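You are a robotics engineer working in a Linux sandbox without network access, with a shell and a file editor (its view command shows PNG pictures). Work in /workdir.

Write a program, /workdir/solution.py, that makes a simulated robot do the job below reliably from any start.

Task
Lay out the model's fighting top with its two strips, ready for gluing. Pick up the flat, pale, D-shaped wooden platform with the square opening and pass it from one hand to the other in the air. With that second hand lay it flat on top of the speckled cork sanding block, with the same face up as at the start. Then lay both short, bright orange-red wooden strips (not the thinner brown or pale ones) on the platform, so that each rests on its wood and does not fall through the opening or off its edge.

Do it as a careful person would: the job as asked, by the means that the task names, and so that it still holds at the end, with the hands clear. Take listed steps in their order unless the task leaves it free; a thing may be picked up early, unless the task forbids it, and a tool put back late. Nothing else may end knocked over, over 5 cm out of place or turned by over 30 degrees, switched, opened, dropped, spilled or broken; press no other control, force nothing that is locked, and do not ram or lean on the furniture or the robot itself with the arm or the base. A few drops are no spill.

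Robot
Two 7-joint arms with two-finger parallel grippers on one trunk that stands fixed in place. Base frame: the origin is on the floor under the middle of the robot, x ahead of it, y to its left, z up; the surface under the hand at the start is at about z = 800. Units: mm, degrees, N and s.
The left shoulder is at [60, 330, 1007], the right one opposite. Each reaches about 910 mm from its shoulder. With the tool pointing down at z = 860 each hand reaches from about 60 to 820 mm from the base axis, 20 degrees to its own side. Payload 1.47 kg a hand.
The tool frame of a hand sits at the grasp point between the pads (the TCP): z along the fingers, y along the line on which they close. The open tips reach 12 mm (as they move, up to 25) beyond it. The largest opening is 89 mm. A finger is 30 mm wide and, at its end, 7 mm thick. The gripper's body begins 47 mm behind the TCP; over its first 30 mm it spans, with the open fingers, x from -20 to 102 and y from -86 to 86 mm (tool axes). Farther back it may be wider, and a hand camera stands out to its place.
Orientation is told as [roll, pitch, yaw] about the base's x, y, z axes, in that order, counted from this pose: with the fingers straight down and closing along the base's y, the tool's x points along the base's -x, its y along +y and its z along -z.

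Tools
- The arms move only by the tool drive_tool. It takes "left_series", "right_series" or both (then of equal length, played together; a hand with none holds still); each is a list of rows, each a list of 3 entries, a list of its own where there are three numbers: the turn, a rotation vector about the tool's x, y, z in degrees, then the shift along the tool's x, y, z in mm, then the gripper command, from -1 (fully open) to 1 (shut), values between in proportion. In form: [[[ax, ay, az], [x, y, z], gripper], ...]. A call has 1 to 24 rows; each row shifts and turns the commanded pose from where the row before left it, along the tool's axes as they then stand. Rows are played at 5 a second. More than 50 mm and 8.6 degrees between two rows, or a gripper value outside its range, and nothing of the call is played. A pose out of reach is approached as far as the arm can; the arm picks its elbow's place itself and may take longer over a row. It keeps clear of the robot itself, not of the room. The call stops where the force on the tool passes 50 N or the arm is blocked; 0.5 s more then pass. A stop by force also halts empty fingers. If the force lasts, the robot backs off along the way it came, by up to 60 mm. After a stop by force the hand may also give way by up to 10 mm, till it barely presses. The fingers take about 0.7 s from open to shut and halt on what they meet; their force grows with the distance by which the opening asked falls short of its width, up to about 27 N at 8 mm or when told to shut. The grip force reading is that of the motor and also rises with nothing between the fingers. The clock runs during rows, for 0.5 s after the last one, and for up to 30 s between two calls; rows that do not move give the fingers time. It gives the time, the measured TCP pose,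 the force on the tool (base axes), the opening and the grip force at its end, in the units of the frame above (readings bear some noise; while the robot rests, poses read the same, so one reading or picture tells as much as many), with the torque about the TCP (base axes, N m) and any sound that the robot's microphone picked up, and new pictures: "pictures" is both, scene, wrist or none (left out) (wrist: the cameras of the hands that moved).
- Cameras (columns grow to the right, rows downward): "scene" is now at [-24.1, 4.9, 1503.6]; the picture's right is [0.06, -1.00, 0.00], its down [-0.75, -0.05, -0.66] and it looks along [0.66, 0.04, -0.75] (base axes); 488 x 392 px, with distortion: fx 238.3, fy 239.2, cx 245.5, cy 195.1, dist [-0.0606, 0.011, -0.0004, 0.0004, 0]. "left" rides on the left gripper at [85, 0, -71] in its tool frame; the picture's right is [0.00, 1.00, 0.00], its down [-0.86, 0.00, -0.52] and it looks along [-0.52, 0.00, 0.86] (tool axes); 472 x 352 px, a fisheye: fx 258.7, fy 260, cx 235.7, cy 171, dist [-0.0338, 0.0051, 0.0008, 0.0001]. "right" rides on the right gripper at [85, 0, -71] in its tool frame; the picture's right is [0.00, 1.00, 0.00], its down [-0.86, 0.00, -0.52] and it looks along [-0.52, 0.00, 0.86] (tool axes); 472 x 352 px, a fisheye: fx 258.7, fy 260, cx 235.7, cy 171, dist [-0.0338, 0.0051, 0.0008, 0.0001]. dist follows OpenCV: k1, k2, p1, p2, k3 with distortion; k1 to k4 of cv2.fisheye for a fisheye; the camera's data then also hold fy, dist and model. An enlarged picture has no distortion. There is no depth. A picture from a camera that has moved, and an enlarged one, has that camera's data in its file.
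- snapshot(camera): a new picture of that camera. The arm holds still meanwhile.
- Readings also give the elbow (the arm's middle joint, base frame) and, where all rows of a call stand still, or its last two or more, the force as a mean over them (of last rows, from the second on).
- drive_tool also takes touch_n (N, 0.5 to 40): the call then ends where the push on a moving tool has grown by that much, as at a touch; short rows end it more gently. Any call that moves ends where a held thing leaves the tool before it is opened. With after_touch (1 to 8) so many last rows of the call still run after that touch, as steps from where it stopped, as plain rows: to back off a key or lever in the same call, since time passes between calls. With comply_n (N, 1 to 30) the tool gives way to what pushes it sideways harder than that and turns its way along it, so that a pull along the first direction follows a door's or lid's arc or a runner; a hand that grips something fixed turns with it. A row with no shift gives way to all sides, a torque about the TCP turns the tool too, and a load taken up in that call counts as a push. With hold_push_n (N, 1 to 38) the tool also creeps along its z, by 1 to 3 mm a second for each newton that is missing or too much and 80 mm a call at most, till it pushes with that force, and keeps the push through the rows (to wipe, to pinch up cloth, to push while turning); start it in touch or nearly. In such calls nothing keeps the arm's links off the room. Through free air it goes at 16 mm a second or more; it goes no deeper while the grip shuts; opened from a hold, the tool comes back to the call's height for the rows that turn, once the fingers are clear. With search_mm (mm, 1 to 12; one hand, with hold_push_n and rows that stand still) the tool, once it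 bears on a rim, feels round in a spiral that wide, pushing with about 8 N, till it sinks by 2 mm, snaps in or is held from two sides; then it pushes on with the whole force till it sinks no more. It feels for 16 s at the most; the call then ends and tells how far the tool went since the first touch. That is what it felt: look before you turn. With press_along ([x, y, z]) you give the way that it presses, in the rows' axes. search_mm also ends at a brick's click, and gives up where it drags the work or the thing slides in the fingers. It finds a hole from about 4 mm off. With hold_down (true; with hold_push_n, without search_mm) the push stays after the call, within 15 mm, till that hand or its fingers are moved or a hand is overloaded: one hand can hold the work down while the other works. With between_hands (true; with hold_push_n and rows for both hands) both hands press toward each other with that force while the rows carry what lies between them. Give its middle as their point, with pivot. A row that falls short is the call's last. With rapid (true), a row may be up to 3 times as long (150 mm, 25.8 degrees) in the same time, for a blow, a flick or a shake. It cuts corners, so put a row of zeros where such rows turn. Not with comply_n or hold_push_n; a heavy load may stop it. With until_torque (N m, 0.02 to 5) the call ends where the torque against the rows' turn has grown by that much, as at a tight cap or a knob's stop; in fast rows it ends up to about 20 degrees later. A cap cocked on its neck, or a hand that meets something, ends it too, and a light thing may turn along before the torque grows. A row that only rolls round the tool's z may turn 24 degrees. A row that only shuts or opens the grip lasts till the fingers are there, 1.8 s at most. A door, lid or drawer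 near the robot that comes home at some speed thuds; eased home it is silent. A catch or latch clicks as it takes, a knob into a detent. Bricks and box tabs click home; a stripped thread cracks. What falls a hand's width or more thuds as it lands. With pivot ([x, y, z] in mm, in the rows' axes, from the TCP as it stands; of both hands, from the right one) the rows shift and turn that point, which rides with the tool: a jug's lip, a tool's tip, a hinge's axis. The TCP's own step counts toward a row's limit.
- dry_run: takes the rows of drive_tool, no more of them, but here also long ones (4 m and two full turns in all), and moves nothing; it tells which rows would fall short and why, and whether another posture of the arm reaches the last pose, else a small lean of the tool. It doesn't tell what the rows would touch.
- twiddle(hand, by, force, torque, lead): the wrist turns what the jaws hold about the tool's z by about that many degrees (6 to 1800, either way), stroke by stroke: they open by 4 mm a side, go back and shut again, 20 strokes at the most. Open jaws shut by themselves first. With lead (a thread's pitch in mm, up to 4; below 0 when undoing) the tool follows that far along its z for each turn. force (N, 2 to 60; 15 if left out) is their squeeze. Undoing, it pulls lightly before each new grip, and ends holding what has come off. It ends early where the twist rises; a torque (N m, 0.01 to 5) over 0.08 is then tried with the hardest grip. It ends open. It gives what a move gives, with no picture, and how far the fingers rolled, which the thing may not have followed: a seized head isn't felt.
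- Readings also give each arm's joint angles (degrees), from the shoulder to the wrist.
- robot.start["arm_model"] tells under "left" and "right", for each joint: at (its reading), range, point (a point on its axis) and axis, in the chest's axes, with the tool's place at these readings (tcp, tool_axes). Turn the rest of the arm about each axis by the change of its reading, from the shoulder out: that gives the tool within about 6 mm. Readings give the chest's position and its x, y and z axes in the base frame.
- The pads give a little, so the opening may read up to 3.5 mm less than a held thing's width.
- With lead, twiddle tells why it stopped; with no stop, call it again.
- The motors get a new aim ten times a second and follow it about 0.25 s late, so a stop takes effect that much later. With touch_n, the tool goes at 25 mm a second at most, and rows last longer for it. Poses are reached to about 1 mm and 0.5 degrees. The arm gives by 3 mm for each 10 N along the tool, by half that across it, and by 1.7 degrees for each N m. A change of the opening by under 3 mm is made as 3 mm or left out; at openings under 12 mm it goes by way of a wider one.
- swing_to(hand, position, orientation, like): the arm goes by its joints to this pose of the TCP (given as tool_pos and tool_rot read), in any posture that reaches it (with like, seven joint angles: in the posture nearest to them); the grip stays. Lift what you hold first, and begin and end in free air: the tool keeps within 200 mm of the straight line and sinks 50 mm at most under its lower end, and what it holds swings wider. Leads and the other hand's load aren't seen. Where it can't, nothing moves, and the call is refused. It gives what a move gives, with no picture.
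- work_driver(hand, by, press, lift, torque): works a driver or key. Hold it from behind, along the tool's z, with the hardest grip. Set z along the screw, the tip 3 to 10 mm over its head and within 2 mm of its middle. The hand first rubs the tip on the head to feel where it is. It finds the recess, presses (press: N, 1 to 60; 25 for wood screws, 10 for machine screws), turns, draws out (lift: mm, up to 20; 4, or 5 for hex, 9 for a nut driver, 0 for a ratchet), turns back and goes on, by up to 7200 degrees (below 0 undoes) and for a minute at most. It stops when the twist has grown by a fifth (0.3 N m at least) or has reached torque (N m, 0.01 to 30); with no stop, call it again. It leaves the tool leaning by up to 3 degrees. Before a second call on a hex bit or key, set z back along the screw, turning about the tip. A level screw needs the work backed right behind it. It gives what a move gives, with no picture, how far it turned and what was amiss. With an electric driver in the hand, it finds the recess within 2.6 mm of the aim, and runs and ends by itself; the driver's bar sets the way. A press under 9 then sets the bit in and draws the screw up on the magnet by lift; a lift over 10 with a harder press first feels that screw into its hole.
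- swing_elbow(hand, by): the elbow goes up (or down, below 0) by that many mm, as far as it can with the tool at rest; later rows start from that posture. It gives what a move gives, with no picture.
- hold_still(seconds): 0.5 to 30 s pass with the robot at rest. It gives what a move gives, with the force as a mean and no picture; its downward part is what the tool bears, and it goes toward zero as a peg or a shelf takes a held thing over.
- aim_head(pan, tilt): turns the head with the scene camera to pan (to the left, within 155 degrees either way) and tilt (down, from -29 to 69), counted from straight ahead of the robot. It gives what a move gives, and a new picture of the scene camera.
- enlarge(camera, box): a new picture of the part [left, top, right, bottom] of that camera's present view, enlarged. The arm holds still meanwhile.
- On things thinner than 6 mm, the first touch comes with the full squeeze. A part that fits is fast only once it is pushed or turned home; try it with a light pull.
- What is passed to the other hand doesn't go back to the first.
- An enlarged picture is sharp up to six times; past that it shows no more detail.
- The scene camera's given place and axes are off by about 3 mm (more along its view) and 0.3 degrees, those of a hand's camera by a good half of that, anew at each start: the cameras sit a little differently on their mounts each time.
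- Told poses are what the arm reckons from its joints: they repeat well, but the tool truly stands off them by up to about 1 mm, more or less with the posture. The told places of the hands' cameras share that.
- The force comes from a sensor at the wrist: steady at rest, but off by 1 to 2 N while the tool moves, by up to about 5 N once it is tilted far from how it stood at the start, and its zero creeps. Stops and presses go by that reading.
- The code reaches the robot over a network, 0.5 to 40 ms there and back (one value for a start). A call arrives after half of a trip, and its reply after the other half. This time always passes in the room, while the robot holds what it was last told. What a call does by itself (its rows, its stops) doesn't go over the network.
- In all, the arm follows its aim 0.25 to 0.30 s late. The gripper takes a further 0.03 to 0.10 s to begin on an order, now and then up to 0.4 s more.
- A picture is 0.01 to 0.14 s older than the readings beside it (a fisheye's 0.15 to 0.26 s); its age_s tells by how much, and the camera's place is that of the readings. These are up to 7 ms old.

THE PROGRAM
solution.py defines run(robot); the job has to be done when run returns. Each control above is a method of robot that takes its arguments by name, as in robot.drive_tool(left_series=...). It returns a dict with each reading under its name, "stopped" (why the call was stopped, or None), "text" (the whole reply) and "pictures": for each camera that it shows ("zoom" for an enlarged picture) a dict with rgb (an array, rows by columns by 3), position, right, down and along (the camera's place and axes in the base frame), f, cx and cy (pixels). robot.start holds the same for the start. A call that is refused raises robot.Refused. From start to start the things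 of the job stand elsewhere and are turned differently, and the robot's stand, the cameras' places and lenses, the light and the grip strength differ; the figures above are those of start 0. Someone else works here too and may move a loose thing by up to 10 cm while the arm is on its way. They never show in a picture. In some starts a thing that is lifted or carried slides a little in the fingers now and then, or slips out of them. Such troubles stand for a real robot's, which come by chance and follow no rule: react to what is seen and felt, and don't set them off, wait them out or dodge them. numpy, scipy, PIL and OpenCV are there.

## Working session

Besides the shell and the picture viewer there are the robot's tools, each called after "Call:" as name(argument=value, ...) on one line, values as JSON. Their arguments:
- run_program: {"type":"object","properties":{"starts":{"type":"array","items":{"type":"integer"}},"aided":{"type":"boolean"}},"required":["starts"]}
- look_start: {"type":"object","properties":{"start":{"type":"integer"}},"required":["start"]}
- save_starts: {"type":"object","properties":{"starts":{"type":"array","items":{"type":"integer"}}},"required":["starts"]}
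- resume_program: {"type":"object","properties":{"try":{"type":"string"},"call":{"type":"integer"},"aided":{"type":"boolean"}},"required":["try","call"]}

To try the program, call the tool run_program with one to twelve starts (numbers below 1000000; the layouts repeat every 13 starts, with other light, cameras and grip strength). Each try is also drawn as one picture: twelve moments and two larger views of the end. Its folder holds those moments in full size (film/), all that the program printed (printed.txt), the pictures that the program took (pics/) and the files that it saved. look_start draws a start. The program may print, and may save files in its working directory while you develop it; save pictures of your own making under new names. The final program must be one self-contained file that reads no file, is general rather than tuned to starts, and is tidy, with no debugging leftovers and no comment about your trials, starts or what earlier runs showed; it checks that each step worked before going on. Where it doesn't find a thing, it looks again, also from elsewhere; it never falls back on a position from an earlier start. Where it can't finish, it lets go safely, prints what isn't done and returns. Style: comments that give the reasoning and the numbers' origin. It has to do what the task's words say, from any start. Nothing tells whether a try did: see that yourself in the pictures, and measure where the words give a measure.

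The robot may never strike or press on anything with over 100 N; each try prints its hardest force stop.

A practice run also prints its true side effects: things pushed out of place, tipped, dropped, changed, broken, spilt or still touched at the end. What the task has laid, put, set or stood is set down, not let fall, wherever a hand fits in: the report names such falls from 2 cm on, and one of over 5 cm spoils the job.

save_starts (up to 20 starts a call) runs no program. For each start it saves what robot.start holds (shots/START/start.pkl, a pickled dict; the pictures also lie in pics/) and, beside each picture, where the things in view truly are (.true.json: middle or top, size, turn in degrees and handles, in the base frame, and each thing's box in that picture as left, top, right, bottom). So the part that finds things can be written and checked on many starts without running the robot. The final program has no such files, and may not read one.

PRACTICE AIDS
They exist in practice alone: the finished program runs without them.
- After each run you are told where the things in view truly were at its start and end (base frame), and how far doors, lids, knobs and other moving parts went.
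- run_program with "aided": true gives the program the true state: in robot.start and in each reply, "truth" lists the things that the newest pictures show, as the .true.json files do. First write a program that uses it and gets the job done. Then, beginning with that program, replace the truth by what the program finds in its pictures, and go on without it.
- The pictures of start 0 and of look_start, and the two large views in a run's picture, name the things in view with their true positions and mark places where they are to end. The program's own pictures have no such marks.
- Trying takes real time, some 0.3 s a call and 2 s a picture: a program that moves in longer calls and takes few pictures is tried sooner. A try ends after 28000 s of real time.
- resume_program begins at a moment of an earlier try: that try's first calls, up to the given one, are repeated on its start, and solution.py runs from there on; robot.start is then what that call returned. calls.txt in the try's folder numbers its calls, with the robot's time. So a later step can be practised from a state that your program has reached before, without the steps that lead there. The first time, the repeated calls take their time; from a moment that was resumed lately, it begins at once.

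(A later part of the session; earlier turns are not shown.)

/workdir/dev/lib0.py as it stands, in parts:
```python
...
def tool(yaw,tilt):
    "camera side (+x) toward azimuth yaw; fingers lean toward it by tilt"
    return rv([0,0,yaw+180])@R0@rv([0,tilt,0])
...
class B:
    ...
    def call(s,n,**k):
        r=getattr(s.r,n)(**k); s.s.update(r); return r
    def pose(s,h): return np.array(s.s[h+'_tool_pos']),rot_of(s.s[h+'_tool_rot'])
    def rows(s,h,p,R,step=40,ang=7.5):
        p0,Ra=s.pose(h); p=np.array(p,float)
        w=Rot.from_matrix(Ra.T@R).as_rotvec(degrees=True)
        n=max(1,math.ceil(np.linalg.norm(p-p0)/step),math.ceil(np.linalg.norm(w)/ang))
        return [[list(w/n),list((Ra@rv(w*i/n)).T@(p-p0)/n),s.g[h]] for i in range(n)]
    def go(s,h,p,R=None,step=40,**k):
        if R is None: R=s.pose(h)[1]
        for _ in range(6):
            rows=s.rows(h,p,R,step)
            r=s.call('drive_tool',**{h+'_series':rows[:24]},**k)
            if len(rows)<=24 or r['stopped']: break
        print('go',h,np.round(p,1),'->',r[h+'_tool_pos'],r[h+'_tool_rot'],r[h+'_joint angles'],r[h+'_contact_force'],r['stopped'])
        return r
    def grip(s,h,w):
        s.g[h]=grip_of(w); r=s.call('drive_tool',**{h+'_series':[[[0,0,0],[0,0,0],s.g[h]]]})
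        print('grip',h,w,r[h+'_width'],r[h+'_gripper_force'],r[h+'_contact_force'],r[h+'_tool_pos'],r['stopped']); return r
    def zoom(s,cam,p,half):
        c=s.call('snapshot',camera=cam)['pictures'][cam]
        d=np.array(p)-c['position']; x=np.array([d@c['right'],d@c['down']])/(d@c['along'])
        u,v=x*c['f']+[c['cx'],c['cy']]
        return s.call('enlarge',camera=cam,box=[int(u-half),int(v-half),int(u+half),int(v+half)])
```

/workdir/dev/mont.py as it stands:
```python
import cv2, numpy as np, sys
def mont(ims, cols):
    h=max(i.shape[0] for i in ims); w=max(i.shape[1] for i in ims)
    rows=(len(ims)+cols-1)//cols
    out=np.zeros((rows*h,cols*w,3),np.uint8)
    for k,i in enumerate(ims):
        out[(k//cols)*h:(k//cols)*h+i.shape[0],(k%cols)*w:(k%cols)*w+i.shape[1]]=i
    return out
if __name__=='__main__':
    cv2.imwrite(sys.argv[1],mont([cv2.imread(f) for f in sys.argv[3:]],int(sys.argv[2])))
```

```bash
cd /workdir; cut -c1-210 runs/003_start1/printed.txt | grep -vE "860\]|836\]" | head -48; python3 dev/mont.py dev/m1.png 2 runs/003_start1/pics/*zoom.png
```

```text
go left [ 350  450 1050] -> [349.4, 449.9, 1050.7] [-0.1, -0.2, -0.1] [46.1, -54.0, -43.7, 130.2, -34.0, 93.6, -165.9] [0.1, 0.2, -0.2] None
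go right [ 380 -100 1100] -> [380.0, -99.9, 1099.8] [0.2, 0.0, -79.8] [38.1, -16.2, -1.9, 111.9, -0.6, 84.1, -63.9] [0.1, 0.0, -0.2] None
go right [ 380    0 1150] -> [379.7, 0.3, 1149.7] [-0.2, 0.0, -90.0] [40.8, -1.2, 5.0, 88.1, 0.3, 93.2, -44.2] [-0.1, -0.4, -0.2] None
grip right 57 56.8 0.1 [0.0, 0.1, 0.0] [379.8, 0.2, 1149.7] None
go right [ 330    0 1200] -> [330.3, -0.0, 1199.9] [40.3, 0.1, -90.2] [45.5, -25.2, 17.5, 114.3, -29.3, 71.9, -22.3] [0.1, -0.4, -0.7] None
go right [ 380  -50 1150] -> [379.5, -49.4, 1150.2] [0.2, -0.2, -159.9] [31.1, -8.0, 9.2, 95.3, 1.2, 92.9, 20.1] [-0.2, 0.3, 0.1] None
go right [ 330    0 1200] -> [330.9, -0.8, 1199.9] [-0.3, 39.9, 179.5] [30.0, -28.2, 27.9, 114.8, -21.5, 68.9, 61.9] [0.6, -0.7, -0.3] None
go right [ 500 -250  950] -> [501.1, -248.5, 950.2] [-0.1, -0.1, -179.7] [23.5, -3.0, -12.9, 123.1, -0.7, 59.8, 10.7] [-0.1, 0.0, 0.1] None
grip right 57 56.8 0.0 [0.0, 0.0, -0.2] [500.6, -248.6, 949.9] None
go right [ 560 -250  805] -> [560.7, -248.9, 821.7] [0.1, -0.1, -170.1] [20.5, 18.8, -11.7, 118.9, 5.4, 42.8, -4.5] [-0.2, 0.0, 0.3] stopped in row 11 (right hand): the force on the tool changed by as much as w
TOUCH 57 0 [560.7, -248.9, 821.7] [0.1, -0.1, -170.1] [-0.2, 0.0, 0.3] 56.8 24.6
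go right [ 560 -250  805] -> [560.6, -249.7, 824.1] [-0.1, 9.8, -170.1] [20.3, 14.0, -11.1, 128.8, 6.1, 27.8, -5.3] [0.2, 0.0, 0.5] stopped in row 10 (right hand): the force on the tool changed by as much as wa
TOUCH 57 10 [560.6, -249.7, 824.1] [-0.1, 9.8, -170.1] [0.2, 0.0, 0.5] 56.8 29.7
go right [ 560 -250  805] -> [560.4, -250.3, 825.6] [0.1, 20.0, -169.8] [19.4, 11.1, -9.4, 137.8, 8.1, 11.4, -7.4] [0.1, 0.0, 0.4] stopped in row 8 (right hand): the force on the tool changed by as much as was 
TOUCH 57 20 [560.4, -250.3, 825.6] [0.1, 20.0, -169.8] [0.1, 0.0, 0.4] 56.8 34.4
go right [ 560 -250  805] -> [560.4, -250.9, 826.6] [-0.1, 29.8, -169.8] [8.3, 11.3, 4.6, 144.0, 21.5, -5.5, -19.6] [0.2, -0.4, 0.1] stopped in row 9 (right hand): the force on the tool changed by as much as wa
TOUCH 57 30 [560.4, -250.9, 826.6] [-0.1, 29.8, -169.8] [0.2, -0.4, 0.1] 56.8 39.1
go right [ 560 -250  805] -> [559.6, -249.6, 826.0] [-0.3, 45.1, -170.6] [-21.8, 21.5, 35.6, 151.1, 17.4, -36.1, -21.3] [0.2, -0.7, 0.0] stopped in row 9 (right hand): the force on the tool changed by as much a
TOUCH 57 45 [559.6, -249.6, 826.0] [-0.3, 45.1, -170.6] [0.2, -0.7, 0.0] 56.8 44.3
go right [ 560 -250  805] -> [560.3, -249.8, 824.2] [0.0, 60.2, -169.8] [-22.1, 37.2, 32.6, 151.6, 5.4, -64.4, -21.5] [0.1, -1.1, 0.2] stopped in row 11 (right hand): the force on the tool changed by as much as
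TOUCH 57 60 [560.3, -249.8, 824.2] [0.0, 60.2, -169.8] [0.1, -1.1, 0.2] 56.8 49.6
go right [ 560 -250  805] -> [559.1, -249.8, 825.7] [-0.1, -20.2, -170.0] [27.6, 33.9, -22.5, 95.0, 11.6, 74.1, -8.8] [-0.1, 0.1, 0.4] stopped in row 9 (right hand): the force on the tool changed by as much as 
TOUCH 57 -20 [559.1, -249.8, 825.7] [-0.1, -20.2, -170.0] [-0.1, 0.1, 0.4] 56.8 56.5
grip right 10 10.0 0.1 [-0.3, 0.2, -0.1] [560.2, -249.8, 859.9] None
go right [ 560 -250  805] -> [559.7, -249.9, 825.2] [0.0, -0.2, -170.1] [30.9, 19.5, -22.8, 118.7, 10.7, 44.0, -8.4] [0.2, 0.1, 0.2] stopped in row 10 (right hand): the force on the tool changed by as much as w
TOUCH 10 0 [559.7, -249.9, 825.2] [0.0, -0.2, -170.1] [0.2, 0.1, 0.2] 10.0 62.8
go right [ 560 -250  805] -> [560.0, -249.8, 827.3] [0.1, 9.9, -170.0] [31.3, 14.2, -22.0, 128.8, 10.7, 28.5, -8.6] [0.4, -0.4, 0.3] stopped in row 8 (right hand): the force on the tool changed by as much as wa
TOUCH 10 10 [560.0, -249.8, 827.3] [0.1, 9.9, -170.0] [0.4, -0.4, 0.3] 10.0 67.3
go right [ 560 -250  805] -> [559.9, -250.4, 828.9] [0.0, 20.1, -170.0] [29.9, 11.2, -19.3, 137.6, 14.8, 12.1, -12.3] [0.0, -0.6, 0.6] stopped in row 7 (right hand): the force on the tool changed by as much as 
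TOUCH 10 20 [559.9, -250.4, 828.9] [0.0, 20.1, -170.0] [0.0, -0.6, 0.6] 10.0 71.7
go right [ 560 -250  805] -> [560.9, -250.7, 829.4] [-0.3, 30.1, -170.0] [12.3, 11.2, 3.2, 142.6, 37.0, -4.9, -32.6] [0.2, -0.6, 0.1] stopped in row 7 (right hand): the force on the tool changed by as much as w
TOUCH 10 30 [560.9, -250.7, 829.4] [-0.3, 30.1, -170.0] [0.2, -0.6, 0.1] 10.0 76.0
go right [ 560 -250  805] -> [560.3, -249.5, 828.5] [0.0, 45.0, -170.1] [-11.3, 18.7, 22.8, 151.5, 9.7, -34.5, -12.7] [0.3, -0.7, 0.1] stopped in row 8 (right hand): the force on the tool changed by as much as 
TOUCH 10 45 [560.3, -249.5, 828.5] [0.0, 45.0, -170.1] [0.3, -0.7, 0.1] 10.0 81.0
go right [ 560 -250  805] -> [560.4, -250.0, 825.7] [0.5, 60.0, -169.7] [-11.0, 33.3, 21.0, 151.9, 3.5, -63.4, -13.1] [0.3, -0.9, -0.1] stopped in row 9 (right hand): the force on the tool changed by as much as
TOUCH 10 60 [560.4, -250.0, 825.7] [0.5, 60.0, -169.7] [0.3, -0.9, -0.1] 10.0 86.2
go right [ 560 -250  805] -> [560.0, -250.6, 828.8] [0.0, -19.8, -170.2] [20.3, 32.2, -13.6, 95.2, 6.7, 73.4, -5.4] [-0.4, 0.1, 0.3] stopped in row 7 (right hand): the force on the tool changed by as much as wa
TOUCH 10 -20 [560.0, -250.6, 828.8] [0.0, -19.8, -170.2] [-0.4, 0.1, 0.3] 10.0 92.3
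t: 92.3
left_tool_pos: [349.4, 450.0, 1050.6]
left_tool_rot: [0.0, -0.1, 0.0]
left_contact_force: [0.0, 0.2, 0.1]
left_wrist_torque: [-0.03, 0.0, 0.0]
left_width: 88.8
left_gripper_force: 0.1
left_joint angles: [46.1, -53.8, -43.6, 130.2, -34.0, 93.7, -165.9]
left_elbow: [-62.1, 509.1, 1211.0]
right_tool_pos: [560.0, -250.6, 828.8]
```

View /workdir/dev/m1.png

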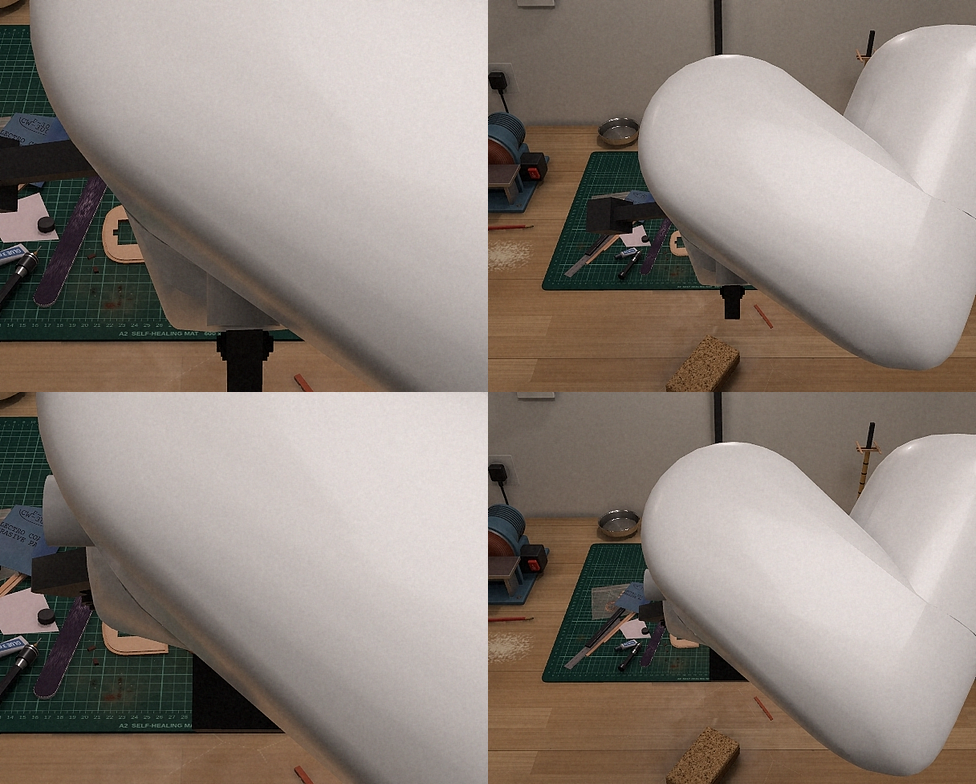

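```bash
cd /workdir; cat > dev/pic.py <<'E'
import cv2, json, numpy as np
def load(path):
    d=json.load(open(path.replace('.png','.json')))
    d={k:(np.array(v) if isinstance(v,list) else v) for k,v in d.items()}
    d['rgb']=cv2.imread(path)[:,:,::-1].copy(); return d
def project(c,P):
    d=P-c['position']; x=d@c['right']; y=d@c['down']; z=d@c['along']
    m=c.get('model')
    if m=='fisheye':
        r=np.hypot(x,y)+1e-9; t=np.arctan2(r,z); k=c['dist']; t2=t*t
        s=t*(1+t2*(k[0]+t2*(k[1]+t2*(k[2]+t2*k[3]))))/r; x,y=x*s,y*s
    else:
        x,y=x/z,y/z
        if m=='radial':
            k=c['dist']; r2=x*x+y*y; s=1+r2*(k[0]+r2*(k[1]+r2*k[4]))
            x,y=x*s+2*k[2]*x*y+k[3]*(r2+2*x*x),y*s+k[2]*(r2+2*y*y)+2*k[3]*x*y
    return np.stack([x*c['f']+c['cx'],y*c.get('fy',c['f'])+c['cy']],-1)
def rect(c,centre,yaw,half,mm):
    g=np.arange(-half,half+1e-6,mm); u,v=np.meshgrid(g,-g); a=np.radians(yaw)
    P=np.stack([centre[0]+u*np.cos(a)-v*np.sin(a),centre[1]+u*np.sin(a)+v*np.cos(a),0*u+centre[2]],-1)
    return cv2.remap(c['rgb'],project(c,P).astype(np.float32),None,cv2.INTER_CUBIC)
E
cd dev; python3 -c "
from pic import *
c=load('../runs/002_start1/pics/012_zoom.png')
im=rect(c,[731,97,806],-86,60,0.125).copy()
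for k in range(-60,61,10):
    p=int((k+60)/0.125); cv2.line(im,(p,0),(p,960),(255,255,0) if k==0 else (90,90,255),1); cv2.line(im,(0,p),(960,p),(255,255,0) if k==0 else (90,90,255),1)
cv2.imwrite('m1.png',im[:,:,::-1])
im=rect(c,[731,97,806],-86,60,0.125)
m=((im[...,0].astype(int)-im[...,1])>5)&(im[...,0]>100)
n,l,st,ce=cv2.connectedComponentsWithStats(m.astype(np.uint8)); k=1+np.argmax(st[1:,4]); m=l==k
for v in range(-38,39,2):
    row=m[int((60-v)/0.125)]; e=np.flatnonzero(np.diff(row.astype(int)))*0.125-60; print(v,np.round(e,1))
for u in range(-30,31,5):
    row=m[:,int((60+u)/0.125)]; e=60-np.flatnonzero(np.diff(row.astype(int)))*0.125; print('u',u,np.round(e,1))
"
```

```text
-38 [-15.6  28. ]
-36 [-18.8  28. ]
-34 [-21.  28.]
-32 [-22.8  28. ]
-30 [-24.  28.]
-28 [-25.  28.]
-26 [-25.6  28. ]
-24 [-26.1  28. ]
-22 [-26.5  28. ]
-20 [-26.9  28. ]
-18 [-27.2 -14.6  13.8  28. ]
-16 [-27.6 -14.6  13.8  28. ]
-14 [-28.  -14.6  13.8  28. ]
-12 [-28.1 -14.8  13.8  28. ]
-10 [-28.2 -14.6  13.8  28. ]
-8 [-28.4 -14.6  13.8  28. ]
-6 [-28.5 -18.8  13.8  28. ]
-4 [-28.6 -18.8  13.8  28. ]
-2 [-28.6 -18.8  13.8  28. ]
0 [-28.5 -18.9  13.8  28. ]
2 [-28.2 -14.6  13.8  28. ]
4 [-28.1 -14.6  13.8  28. ]
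6 [-28.  -14.6  13.8  28.1]
8 [-27.8 -14.6  13.8  28.1]
10 [-27.4 -14.6  13.8  28.1]
12 [-27.  -14.6  13.8  28. ]
14 [-26.6  28. ]
16 [-26.2  28. ]
18 [-25.9  27.9]
20 [-25.2  27.9]
22 [-24.5  27.9]
24 [-23.4  27.9]
26 [-21.9  28. ]
28 [-19.8  28. ]
30 [-17.5  28. ]
32 [-13.8  28. ]
34 []
36 []
38 []
u -30 []
u -25 [ 20.8 -27.6]
u -20 [ 27.9 -34.8]
u -15 [ 31.5   0.8  -6.8 -38.2]
u -10 [ 33.1  12.6 -18.6 -39.9]
u -5 [ 33.6  12.6 -18.6 -40.2]
u 0 [ 33.5  12.6 -18.6 -40.2]
u 5 [ 33.5  12.6 -18.6 -40.4]
u 10 [ 33.5  12.6 -18.6 -40.4]
u 15 [ 33.5 -40.4]
u 20 [ 33.4 -40.4]
u 25 [ 33.4 -40.4]
u 30 []
```

View /workdir/dev/m1.png

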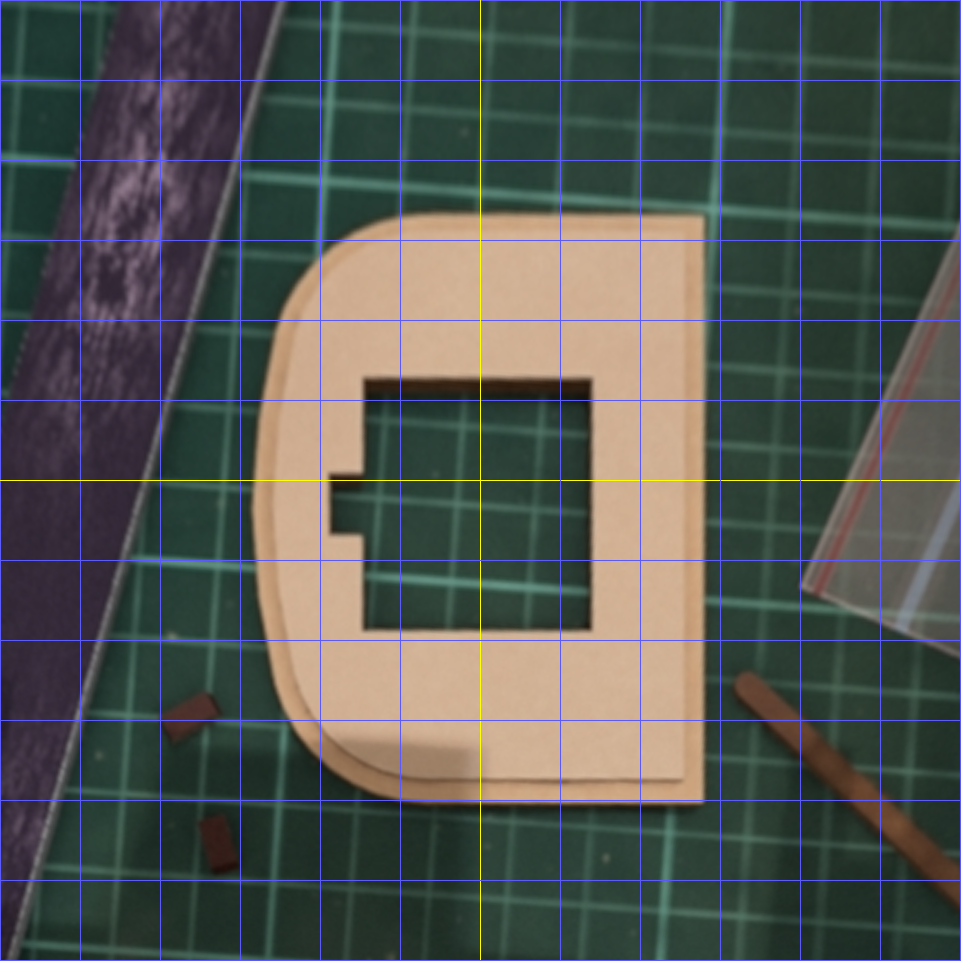

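```bash
cd /workdir; cat dev/lib0.py > solution.py; cat >> solution.py <<'E'
def tip(w): return 12.3+math.sqrt(55**2-(w/2-8.98)**2)-42.04
def run(robot):
    b=B(robot)
    b.go('left',[450,300,1050],tool(-90,0))
    b.go('right',[450,-300,1050],tool(90,0))
    for h in ('left','right'):
        b.call('snapshot',camera=h)
        b.call('enlarge',camera=h,box=[90,170,210,290])
        b.call('enlarge',camera=h,box=[260,170,380,290])
    b.grip('left',55); b.grip('right',65)
    b.call('enlarge',camera='left',box=[130,160,340,300])
    b.call('aim_head',pan=0,tilt=50)
    for TA,TB in ((58,58),(50,50)):
        RA=tool(-90,TA); RB=tool(90,TB)
        def tcp(c,R,w): return np.array(c)-R@[-15,0,tip(w)]
        b.go('left',tcp([520,21,900],RA,55),RA)
        b.go('right',tcp([520,-100,900],RB,65),RB)
        for y in (-40,-30,-25,-21,-17,-13):
            print(y,robot.dry_run(right_series=b.rows('right',tcp([520,y,900],RB,65),RB))['text'])
        for y in ((-60,-30,-21) if TA==58 else (-50,-35)):
            r=b.go('right',tcp([520,y,900],RB,65),RB,step=10,touch_n=3)
            b.zoom('scene',[520,0,960],45)
        r=b.call('drive_tool',right_series=[[[0,0,0],[0,0,0],b.g['right']]],left_series=[[[0,0,0],[0,0,0],b.g['left']]],pictures='both')
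        print(r['text'])
        b.go('right',tcp([520,-100,900],RB,65),RB)
E
```

```text
(no output)
```

Call:
run_program(starts=[10])

```text
start 10: the program ran to its end; ended at 28 s after 47 calls; force stops 0; side effects: none; picture: runs/004_start10/film.png
truly, at the start (base frame, mm): fighting top middle [781.0, 97.0, 805.0], turned -86.0 degrees; sanding block middle [451.0, 42.0, 815.0], turned -167.0 degrees; notched trestletree middle [705.0, -178.0, 805.0], turned -155.0 degrees; notched trestletree middle [471.0, 366.0, 802.0], turned 180.0 degrees
truly, at the end (base frame, mm): fighting top middle [781.0, 97.0, 805.0], turned -86.0 degrees; sanding block middle [451.0, 42.0, 815.0], turned -167.0 degrees; notched trestletree middle [705.0, -178.0, 805.0], turned -155.0 degrees; walnut batten middle [741.0, 37.0, 804.0], turned -129.0 degrees; wood chip middle [736.0, 127.0, 804.0], turned -159.0 degrees; pin vice middle [721.0, 191.0, 810.0], turned -22.0 degrees; wood chip middle [752.0, 132.0, 804.0], turned -57.0 degrees; empty zip bag middle [796.0, -20.0, 804.0], its own corners [[774.0, 56.0, 804.0], [729.0, -71.0, 804.0], [816.0, -102.0, 804.0], [861.0, 24.0, 804.0]], 100% lying open; glue tube cap middle [736.0, 221.0, 810.0], turned -141.0 degrees; nail file middle [782.0, 149.0, 805.0], turned -12.0 degrees; glue tube middle [748.0, 206.0, 807.0], turned -141.0 degrees; black bottle cap middle [789.0, 175.0, 807.0], turned -90.0 degrees; paper scrap middle [795.0, 198.0, 804.0], its own corners [[770.0, 210.0, 803.0], [774.0, 163.0, 803.0], [834.0, 188.0, 804.0], [815.0, 219.0, 806.0]], 100% lying open; marker cap middle [755.0, 276.0, 807.0], turned 156.0 degrees; steel rule middle [761.0, 270.0, 803.0], turned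 151.0 degrees; lime strip middle [806.0, 232.0, 804.0], turned 151.0 degrees
 923.1]
right_tool_rot: [0.1, 58.2, -89.7]
right_contact_force: [0.1, 0.1, -0.1]
right_mean force: [0.08, 0.01, -0.2]
right_wrist_torque: [0.01, -0.01, 0.01]
right_width: 64.8
right_gripper_force: 0.1
right_joint angles: [32.6, 14.2, -18.1, 121.4, 78.6, 61.2, -127.3]
right_elbow: [170.0, -279.0, 1279.0]
left joints allow a turn about the tool's z of: [40.0, -300.0]
right joints allow a turn about the tool's z of: [300.0, -40.0]
chest position: [0.2, 0.0, 1007.0]
chest axes: [[1.0, 0.0, 0.0], [0.0, 1.0, 0.0], [0.0, 0.0, 1.0]]
head pan, tilt: [0.1, 50.0]
go right [ 520.  -109.   923.3] -> [519.4, -108.9, 923.3] [-0.3, 58.2, -90.3] [26.1, 11.8, -22.2, 124.3, 72.6, 68.2, -130.4] [-0.5, -0.1, -0.2] None
go left [520.   28.2 925.7] -> [519.5, 28.0, 925.9] [0.3, 49.8, 90.3] [52.2, 13.9, -35.8, 120.3, 72.8, 58.4, -119.1] [0.7, 0.2, 0.0] None
go right [ 520.  -105.7  924.3] -> [520.2, -106.0, 924.5] [0.3, 50.0, -89.7] [29.3, 9.3, -21.6, 123.8, 65.1, 61.2, -123.1] [0.2, 0.1, 0.3] None
-40 every row is in reach
-30 every row is in reach
-25 every row is in reach
-21 every row is in reach
-17 every row is in reach
-13 every row is in reach
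go right [520.  -55.7 924.3] -> [520.1, -55.1, 924.7] [0.3, 50.0, -89.7] [32.4, 10.8, -17.9, 122.1, 68.3, 56.7, -120.3] [-0.1, 0.1, -0.2] None
go right [520.  -40.7 924.3] -> [519.8, -41.1, 923.7] [-0.5, 50.1, -90.3] [37.5, 11.9, -21.6, 121.2, 69.7, 56.7, -119.4] [0.1, 0.3, -0.2] None
t: 27.0
left_tool_pos: [519.5, 28.0, 925.7]
left_tool_rot: [0.3, 49.8, 90.3]
left_contact_force: [0.3, 0.1, -0.1]
left_mean force: [0.54, 0.24, -0.07]
left_wrist_torque: [-0.02, 0.03, -0.03]
left_width: 54.7
left_gripper_force: 0.1
left_joint angles: [52.2, 13.9, -35.8, 120.3, 72.8, 58.4, -119.1]
left_elbow: [152.9, 261.0, 1281.1]
right_tool_pos: [519.7, -41.4, 923.7]
right_tool_rot: [-0.5, 50.1, -90.4]
right_contact_force: [0.1, -0.1, 0.1]
right_mean force: [0.04, 0.05, -0.09]
right_wrist_torque: [0.01, -0.01, 0.0]
right_width: 64.8
right_gripper_force: 0.0
right_joint angles: [37.4, 11.9, -21.6, 121.3, 69.7, 56.7, -119.4]
right_elbow: [157.9, -279.9, 1284.0]
left joints allow a turn about the tool's z of: [50.0, -290.0]
right joints allow a turn about the tool's z of: [290.0, -50.0]
chest position: [0.2, 0.0, 1007.0]
chest axes: [[1.0, 0.0, 0.0], [0.0, 1.0, 0.0], [0.0, 0.0, 1.0]]
head pan, tilt: [0.1, 50.0]
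go right [ 520.  -105.7  924.3] -> [519.5, -104.9, 924.6] [0.3, 50.1, -89.7] [32.4, 9.3, -24.7, 123.9, 65.7, 61.5, -123.3] [0.3, 0.2, -0.3] None
```

```bash
cd /workdir; cut -c1-210 runs/004_start10/printed.txt | head -16; ls runs/004_start10/pics/*png | tr '\n' ' '; P=runs/004_start10/pics; python3 dev/mont.py dev/m1.png 3 $(ls $P/*png | sed -n '4,6p;10p;13p;17p;18,20p')
```

```text
go left [ 450  300 1050] -> [450.0, 300.6, 1049.5] [-0.1, 0.2, 90.2] [37.4, -19.9, -28.2, 120.8, -9.3, 76.9, -77.0] [0.3, 0.3, 0.2] None
go right [ 450 -300 1050] -> [449.7, -299.7, 1050.4] [0.0, -0.2, -90.2] [23.4, -17.9, -16.2, 120.7, -5.2, 76.6, -80.6] [-0.2, 0.1, -0.3] None
grip left 55 54.7 0.0 [0.2, 0.3, 0.2] [449.9, 300.3, 1049.9] None
grip right 65 64.8 0.1 [0.1, 0.2, -0.2] [449.6, -299.5, 1050.4] None
go left [520.   31.7 924.4] -> [519.7, 31.4, 923.1] [0.2, 57.8, 90.2] [48.5, 15.9, -35.6, 121.6, 81.3, 65.1, -127.5] [0.1, 0.4, -0.7] None
go right [ 520.  -109.   923.3] -> [520.2, -109.2, 923.9] [0.2, 58.2, -90.0] [27.7, 11.8, -23.9, 124.4, 72.9, 68.2, -130.6] [-0.1, 0.3, 0.0] None
-40 every row is in reach
-30 every row is in reach
-25 every row is in reach
-21 every row is in reach
-17 every row is in reach
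-13 every row is in reach
go right [520.  -69.  923.3] -> [519.8, -68.2, 923.4] [-0.7, 58.1, -90.3] [30.3, 12.9, -20.9, 123.0, 75.5, 65.0, -128.4] [0.1, 0.3, 0.2] None
go right [520.  -39.  923.3] -> [519.4, -39.0, 923.2] [0.2, 57.7, -90.1] [32.5, 13.3, -18.7, 122.4, 77.8, 61.1, -127.3] [-0.3, -0.2, 0.0] None
go right [520.  -30.  923.3] -> [520.7, -29.9, 923.2] [0.1, 58.2, -89.6] [32.6, 14.3, -18.1, 121.4, 78.6, 61.2, -127.3] [0.2, 0.0, -0.3] None
t: 19.6
runs/004_start10/pics/000_left.png runs/004_start10/pics/000_right.png runs/004_start10/pics/000_scene.png runs/004_start10/pics/004_left.png runs/004_start10/pics/005_zoom.png runs/004_start10/pics/006_zoom.png runs/004_start10/pics/007_right.png runs/004_start10/pics/008_zoom.png runs/004_start10/pics/009_zoom.png runs/004_start10/pics/012_zoom.png runs/004_start10/pics/013_scene.png runs/004_start10/pics/024_scene.png runs/004_start10/pics/025_zoom.png runs/004_start10/pics/027_scene.png runs/004_start10/pics/028_zoom.png runs/004_start10/pics/030_scene.png runs/004_start10/pics/031_zoom.png runs/004_start10/pics/032_left.png runs/004_start10/pics/032_right.png runs/004_start10/pics/032_scene.png runs/004_start10/pics/044_scene.png runs/004_start10/pics/045_zoom.png runs/004_start10/pics/047_scene.png runs/004_start10/pics/048_zoom.png runs/004_start10/pics/049_left.png runs/004_start10/pics/049_right.png runs/004_start10/pics/049_scene.png 
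```

View /workdir/dev/m1.png

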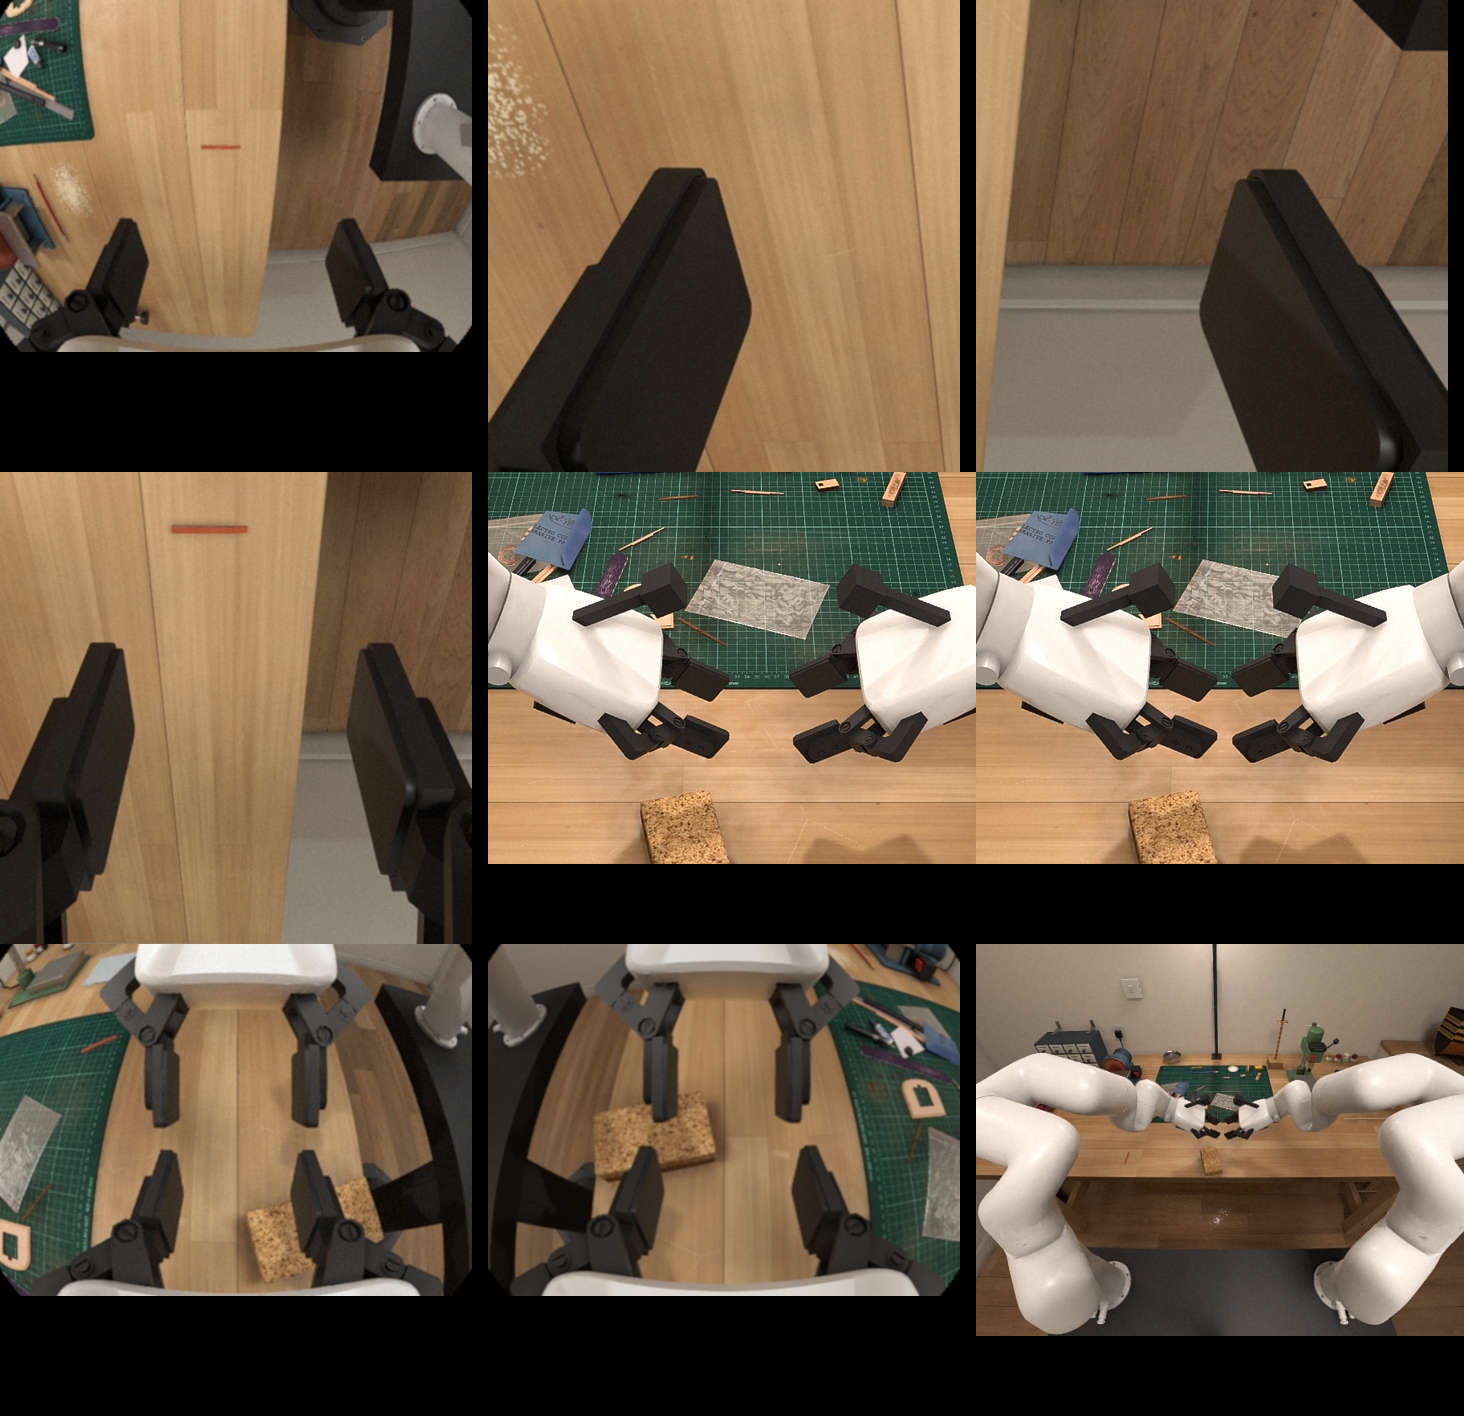

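```bash
cd /workdir; cat dev/lib0.py > solution.py; cat >> solution.py <<'E'
def tip(w): return 12.3+math.sqrt(55**2-(w/2-8.98)**2)-42.04
def tcp(c,R,w,x=-15): return np.array(c)-R@[x,0,tip(w)]
def dirv(a): return np.array([math.cos(math.radians(a)),math.sin(math.radians(a)),0])
Z=np.array([0,0,1.])
def run(robot):
    b=B(robot)
    def tr(r,n=('fighting top',)):
        for t in r.get('truth',[]):
            if t['name'] in n: print('   T',{k:t[k] for k in t if k!='box'})
    def look(h,n=('fighting top',)):
        r=b.call('snapshot',camera=h); tr(r,n)
    def still(h):
        r=b.call('hold_still',seconds=1); print('  still',r[h+'_tool_pos'],r[h+'_tool_rot'],r[h+'_width'],r[h+'_contact_force'])
    P=np.array([781,97,803.]); T=58
    b.go('right',[450,-300,1000],tool(90,0))
    b.go('left',[550,200,1000],tool(4,20))
    RA=tool(4,T); c=P-21*dirv(4)
    b.grip('left',64)
    b.go('left',tcp(c+40*Z,RA,55),RA); still('left'); look('left')
    b.go('left',tcp(c+8*Z,RA,55),RA); still('left')
    b.go('left',tcp(c+8*Z,RA,55),RA); still('left'); look('left')
    b.go('left',tcp(c-5*Z,RA,55),RA,step=1.5,touch_n=2); still('left')
    b.grip('left',50); still('left'); look('left')
    b.go('left',b.pose('left')[0]+20*Z,step=5); still('left'); look('left')
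    b.go('left',b.pose('left')[0]+50*Z,step=15)
    H=np.array([560,0,880.])
    RA=tool(-90,T); RB=tool(90,T)
    b.go('left',tcp(H-21*dirv(-90),RA,55),RA,step=20); still('left');b.go('left',tcp(H-21*dirv(-90),RA,55),RA,step=20); look('left')
    b.go('right',tcp(H-100*dirv(90)+40*Z,RB,55),RB)
    b.grip('right',68)
    b.go('right',tcp(H-60*dirv(90)-2*Z,RB,55),RB); look('right')
    b.go('right',tcp(H-21*dirv(90)-2*Z,RB,55),RB,step=5,touch_n=3); look('right')
    b.zoom('scene',H,25)
    b.grip('right',50); still('right'); still('left'); look('right')
    b.grip('left',68); still('right'); look('right')
    b.go('left',tcp(H-80*dirv(-90)+20*Z,RA,55),RA,step=10); look('right')
    b.go('left',[450,300,1000],tool(-90,20))
    K=np.array([451,42,830.]); RB=tool(13,T)
    b.go('right',tcp(K-21*dirv(13)+40*Z,RB,55),RB,step=20); look('right')
    b.go('right',tcp(K-21*dirv(13)+8*Z,RB,55),RB,step=20)
    b.go('right',tcp(K-21*dirv(13)-8*Z,RB,55),RB,step=1.5,touch_n=2); look('right')
    b.grip('right',66); look('right')
    b.go('right',b.pose('right')[0]+50*Z,step=10); look('right')
    N=('notched trestletree','fighting top')
    for S,az,T,w0,w1,v,az2 in (([705,-178,803.],25,30,20,0,25,103),):
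        R=tool(az,T); S=np.array(S)
        b.go('right',tcp(S+60*Z,R,5),R); b.grip('right',w0);look('right',N)
        b.go('right',tcp(S+8*Z,R,5),R)
        b.go('right',tcp(S-5*Z,R,5),R,step=1.5,touch_n=2)
        b.grip('right',w1); still('right'); look('right',N)
        b.go('right',b.pose('right')[0]+20*Z,step=5);b.go('right',b.pose('right')[0]+50*Z,step=15); still('right');look('right',N)
        R=tool(az2,T); G=K+3*Z+v*dirv(13)
        b.go('right',tcp(G+40*Z,R,5),R,step=20); look('right',N)
        b.go('right',tcp(G+8*Z,R,5),R,step=20)
        b.go('right',tcp(G-5*Z,R,5),R,step=1.5,touch_n=2)
        b.grip('right',14)
        b.go('right',b.pose('right')[0]+50*Z,step=10); look('right',N)
    R=tool(-20,0); 
    b.go('right',[450,-300,1000],tool(90,0))
    for S,az,T,w0,w1,v,az2 in (([471,366,800.],-90,40,62,46,-25,13),):
        R=tool(az,T); S=np.array(S)-1.0*dirv(az)
        b.go('left',tcp(S+60*Z,R,52),R); b.grip('left',w0);look('left',N)
        b.go('left',tcp(S+8*Z,R,52),R); b.go('left',tcp(S+8*Z,R,52),R)
        b.go('left',tcp(S-5*Z,R,52),R,step=1.5,touch_n=2)
        b.grip('left',w1); still('left'); look('left',N)
        b.go('left',b.pose('left')[0]+20*Z,step=5);b.go('left',b.pose('left')[0]+50*Z,step=15); still('left');look('left',N)
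        R=tool(az2,T); G=K+3*Z+v*dirv(13)
        b.go('left',tcp(G+40*Z,R,52),R,step=20); look('left',N)
        b.go('left',tcp(G+8*Z,R,52),R,step=20)
        b.go('left',tcp(G-5*Z,R,52),R,step=1.5,touch_n=2)
        b.grip('left',62)
        b.go('left',b.pose('left')[0]+50*Z,step=10); look('left',N)
        b.zoom('left',K,60)
E
```

```text
(no output)
```

Call:
run_program(starts=[10], aided=true)

```text
start 10: the program ran to its end; ended at 139 s after 98 calls; force stops 0; side effects: none; picture: runs/005_start10/film.png
truly, at the start (base frame, mm): fighting top middle [781.0, 97.0, 805.0], turned -86.0 degrees; sanding block middle [451.0, 42.0, 815.0], turned -167.0 degrees; notched trestletree middle [705.0, -178.0, 805.0], turned -155.0 degrees; notched trestletree middle [471.0, 366.0, 802.0], turned 180.0 degrees
truly, at the end (base frame, mm): fighting top middle [781.0, 97.0, 805.0], turned -86.0 degrees; sanding block middle [451.0, 42.0, 815.0], turned -166.0 degrees; notched trestletree middle [475.0, 48.0, 832.0], turned -76.0 degrees; notched trestletree middle [467.0, 365.0, 802.0], turned 179.0 degrees; walnut batten middle [741.0, 37.0, 804.0], turned -129.0 degrees; pin vice middle [721.0, 191.0, 810.0], turned -22.0 degrees; cotton rag middle [740.0, -398.0, 801.0], its own corners [[664.0, -344.0, 801.0], [665.0, -346.0, 803.0], [815.0, -348.0, 802.0], [814.0, -347.0, 801.0]], 52% lying open; glue tube cap middle [736.0, 221.0, 810.0], turned -141.0 degrees; glue tube middle [748.0, 206.0, 807.0], turned -141.0 degrees; nail file middle [782.0, 149.0, 805.0], turned -12.0 degrees; empty zip bag middle [796.0, -20.0, 804.0], its own corners [[774.0, 56.0, 804.0], [729.0, -71.0, 804.0], [816.0, -102.0, 804.0], [861.0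, 24.0, 804.0]], 100% lying open; black bottle cap middle [789.0, 175.0, 807.0], turned -90.0 degrees; paper scrap middle [795.0, 198.0, 804.0], its own corners [[770.0, 210.0, 803.0], [774.0, 163.0, 803.0], [834.0, 188.0, 804.0], [815.0, 219.0, 806.0]], 100% lying open; marker cap middle [755.0, 276.0, 807.0], turned 156.0 degrees; steel rule middle [761.0, 270.0, 803.0], turned 151.0 degrees; lime strip middle [806.0, 232.0, 804.0], turned 151.0 degrees
truly, parts that move: drill switch turns from -12 (shut) to 12 (open) degrees: -12 at the start, -12 to -12 on the way, -12 at the end; drill chuck turns from 0 (shut) to 360 (open) degrees: 0 at the start, 0 to 0 on the way, 0 at the end; drill quill slides from 0 (shut) to 30 (open) mm: -0 at the start, -0 to -0 on the way, -0 at the end
op_z': [800.0, 804.0]}
go left [471.8 371.4 849.8] -> [472.1, 371.6, 849.8] [0.3, 39.6, 90.1] [80.2, -94.8, -85.9, 125.1, -55.5, 79.4, -66.3] [0.6, 0.2, 0.0] None
go left [472.1 371.6 899.8] -> [471.1, 370.6, 899.6] [0.3, 39.6, 90.1] [81.4, -92.7, -79.5, 123.8, -50.7, 82.7, -63.8] [0.3, 0.4, 0.0] None
  still [471.1, 371.0, 899.5] [0.3, 39.6, 90.1] 46.7 [0.4, 0.1, -0.4]
   T {'name': 'fighting top', 'centre': [781.0, 97.0, 805.0], 'size': [57.0, 74.0, 3.0], 'yaw': -86.0, 'tilt': 0, 'foot_top_z': [803.0, 806.0]}
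   T {'name': 'notched trestletree', 'centre': [475.0, 48.0, 832.0], 'size': [54.0, 5.0, 3.0], 'yaw': -76.0, 'tilt': 0, 'foot_top_z': [830.0, 833.0]}
   T {'name': 'notched trestletree', 'centre': [467.0, 365.0, 802.0], 'size': [54.0, 5.0, 3.0], 'yaw': 179.0, 'tilt': 0, 'foot_top_z': [800.0, 803.0]}
go left [423.7  35.7 899.9] -> [424.8, 36.0, 899.8] [0.2, 40.0, -166.5] [144.7, -44.9, -81.4, 136.3, -89.0, 81.1, 120.6] [0.2, 0.4, 0.3] None
   T {'name': 'fighting top', 'centre': [781.0, 97.0, 805.0], 'size': [57.0, 74.0, 3.0], 'yaw': -86.0, 'tilt': 0, 'foot_top_z': [803.0, 806.0]}
   T {'name': 'notched trestletree', 'centre': [475.0, 48.0, 832.0], 'size': [54.0, 5.0, 3.0], 'yaw': -76.0, 'tilt': 0, 'foot_top_z': [830.0, 833.0]}
   T {'name': 'notched trestletree', 'centre': [467.0, 365.0, 802.0], 'size': [54.0, 5.0, 3.0], 'yaw': 179.0, 'tilt': 0, 'foot_top_z': [800.0, 803.0]}
go left [423.7  35.7 867.9] -> [423.7, 35.6, 868.4] [-0.5, 40.1, -167.7] [148.3, -44.6, -87.4, 137.3, -92.3, 78.8, 123.3] [-0.2, 0.8, 0.4] None
go left [423.7  35.7 854.9] -> [422.4, 35.3, 857.4] [0.2, 40.0, -166.8] [149.7, -45.5, -89.3, 137.6, -93.9, 78.8, 125.3] [0.1, 0.9, 0.6] stopped in row 9 (left hand): the force on the tool changed by as much as was asked; the commanded pose now lies on the row's line, as far along as the tool got
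grip left 62 62.1 0.2 [0.0, 1.1, -0.2] [423.4, 35.7, 857.3] None
go left [423.4  35.7 907.3] -> [422.8, 35.9, 907.4] [0.2, 40.0, -166.8] [143.5, -43.7, -79.8, 136.3, -87.7, 80.6, 119.8] [-0.2, 0.7, 0.4] None
   T {'name': 'fighting top', 'centre': [781.0, 97.0, 805.0], 'size': [57.0, 74.0, 3.0], 'yaw': -86.0, 'tilt': 0, 'foot_top_z': [803.0, 806.0]}
   T {'name': 'notched trestletree', 'centre': [475.0, 48.0, 832.0], 'size': [54.0, 5.0, 3.0], 'yaw': -76.0, 'tilt': 0, 'foot_top_z': [830.0, 833.0]}
   T {'name': 'notched trestletree', 'centre': [467.0, 365.0, 802.0], 'size': [54.0, 5.0, 3.0], 'yaw': 179.0, 'tilt': 0, 'foot_top_z': [800.0, 803.0]}
```

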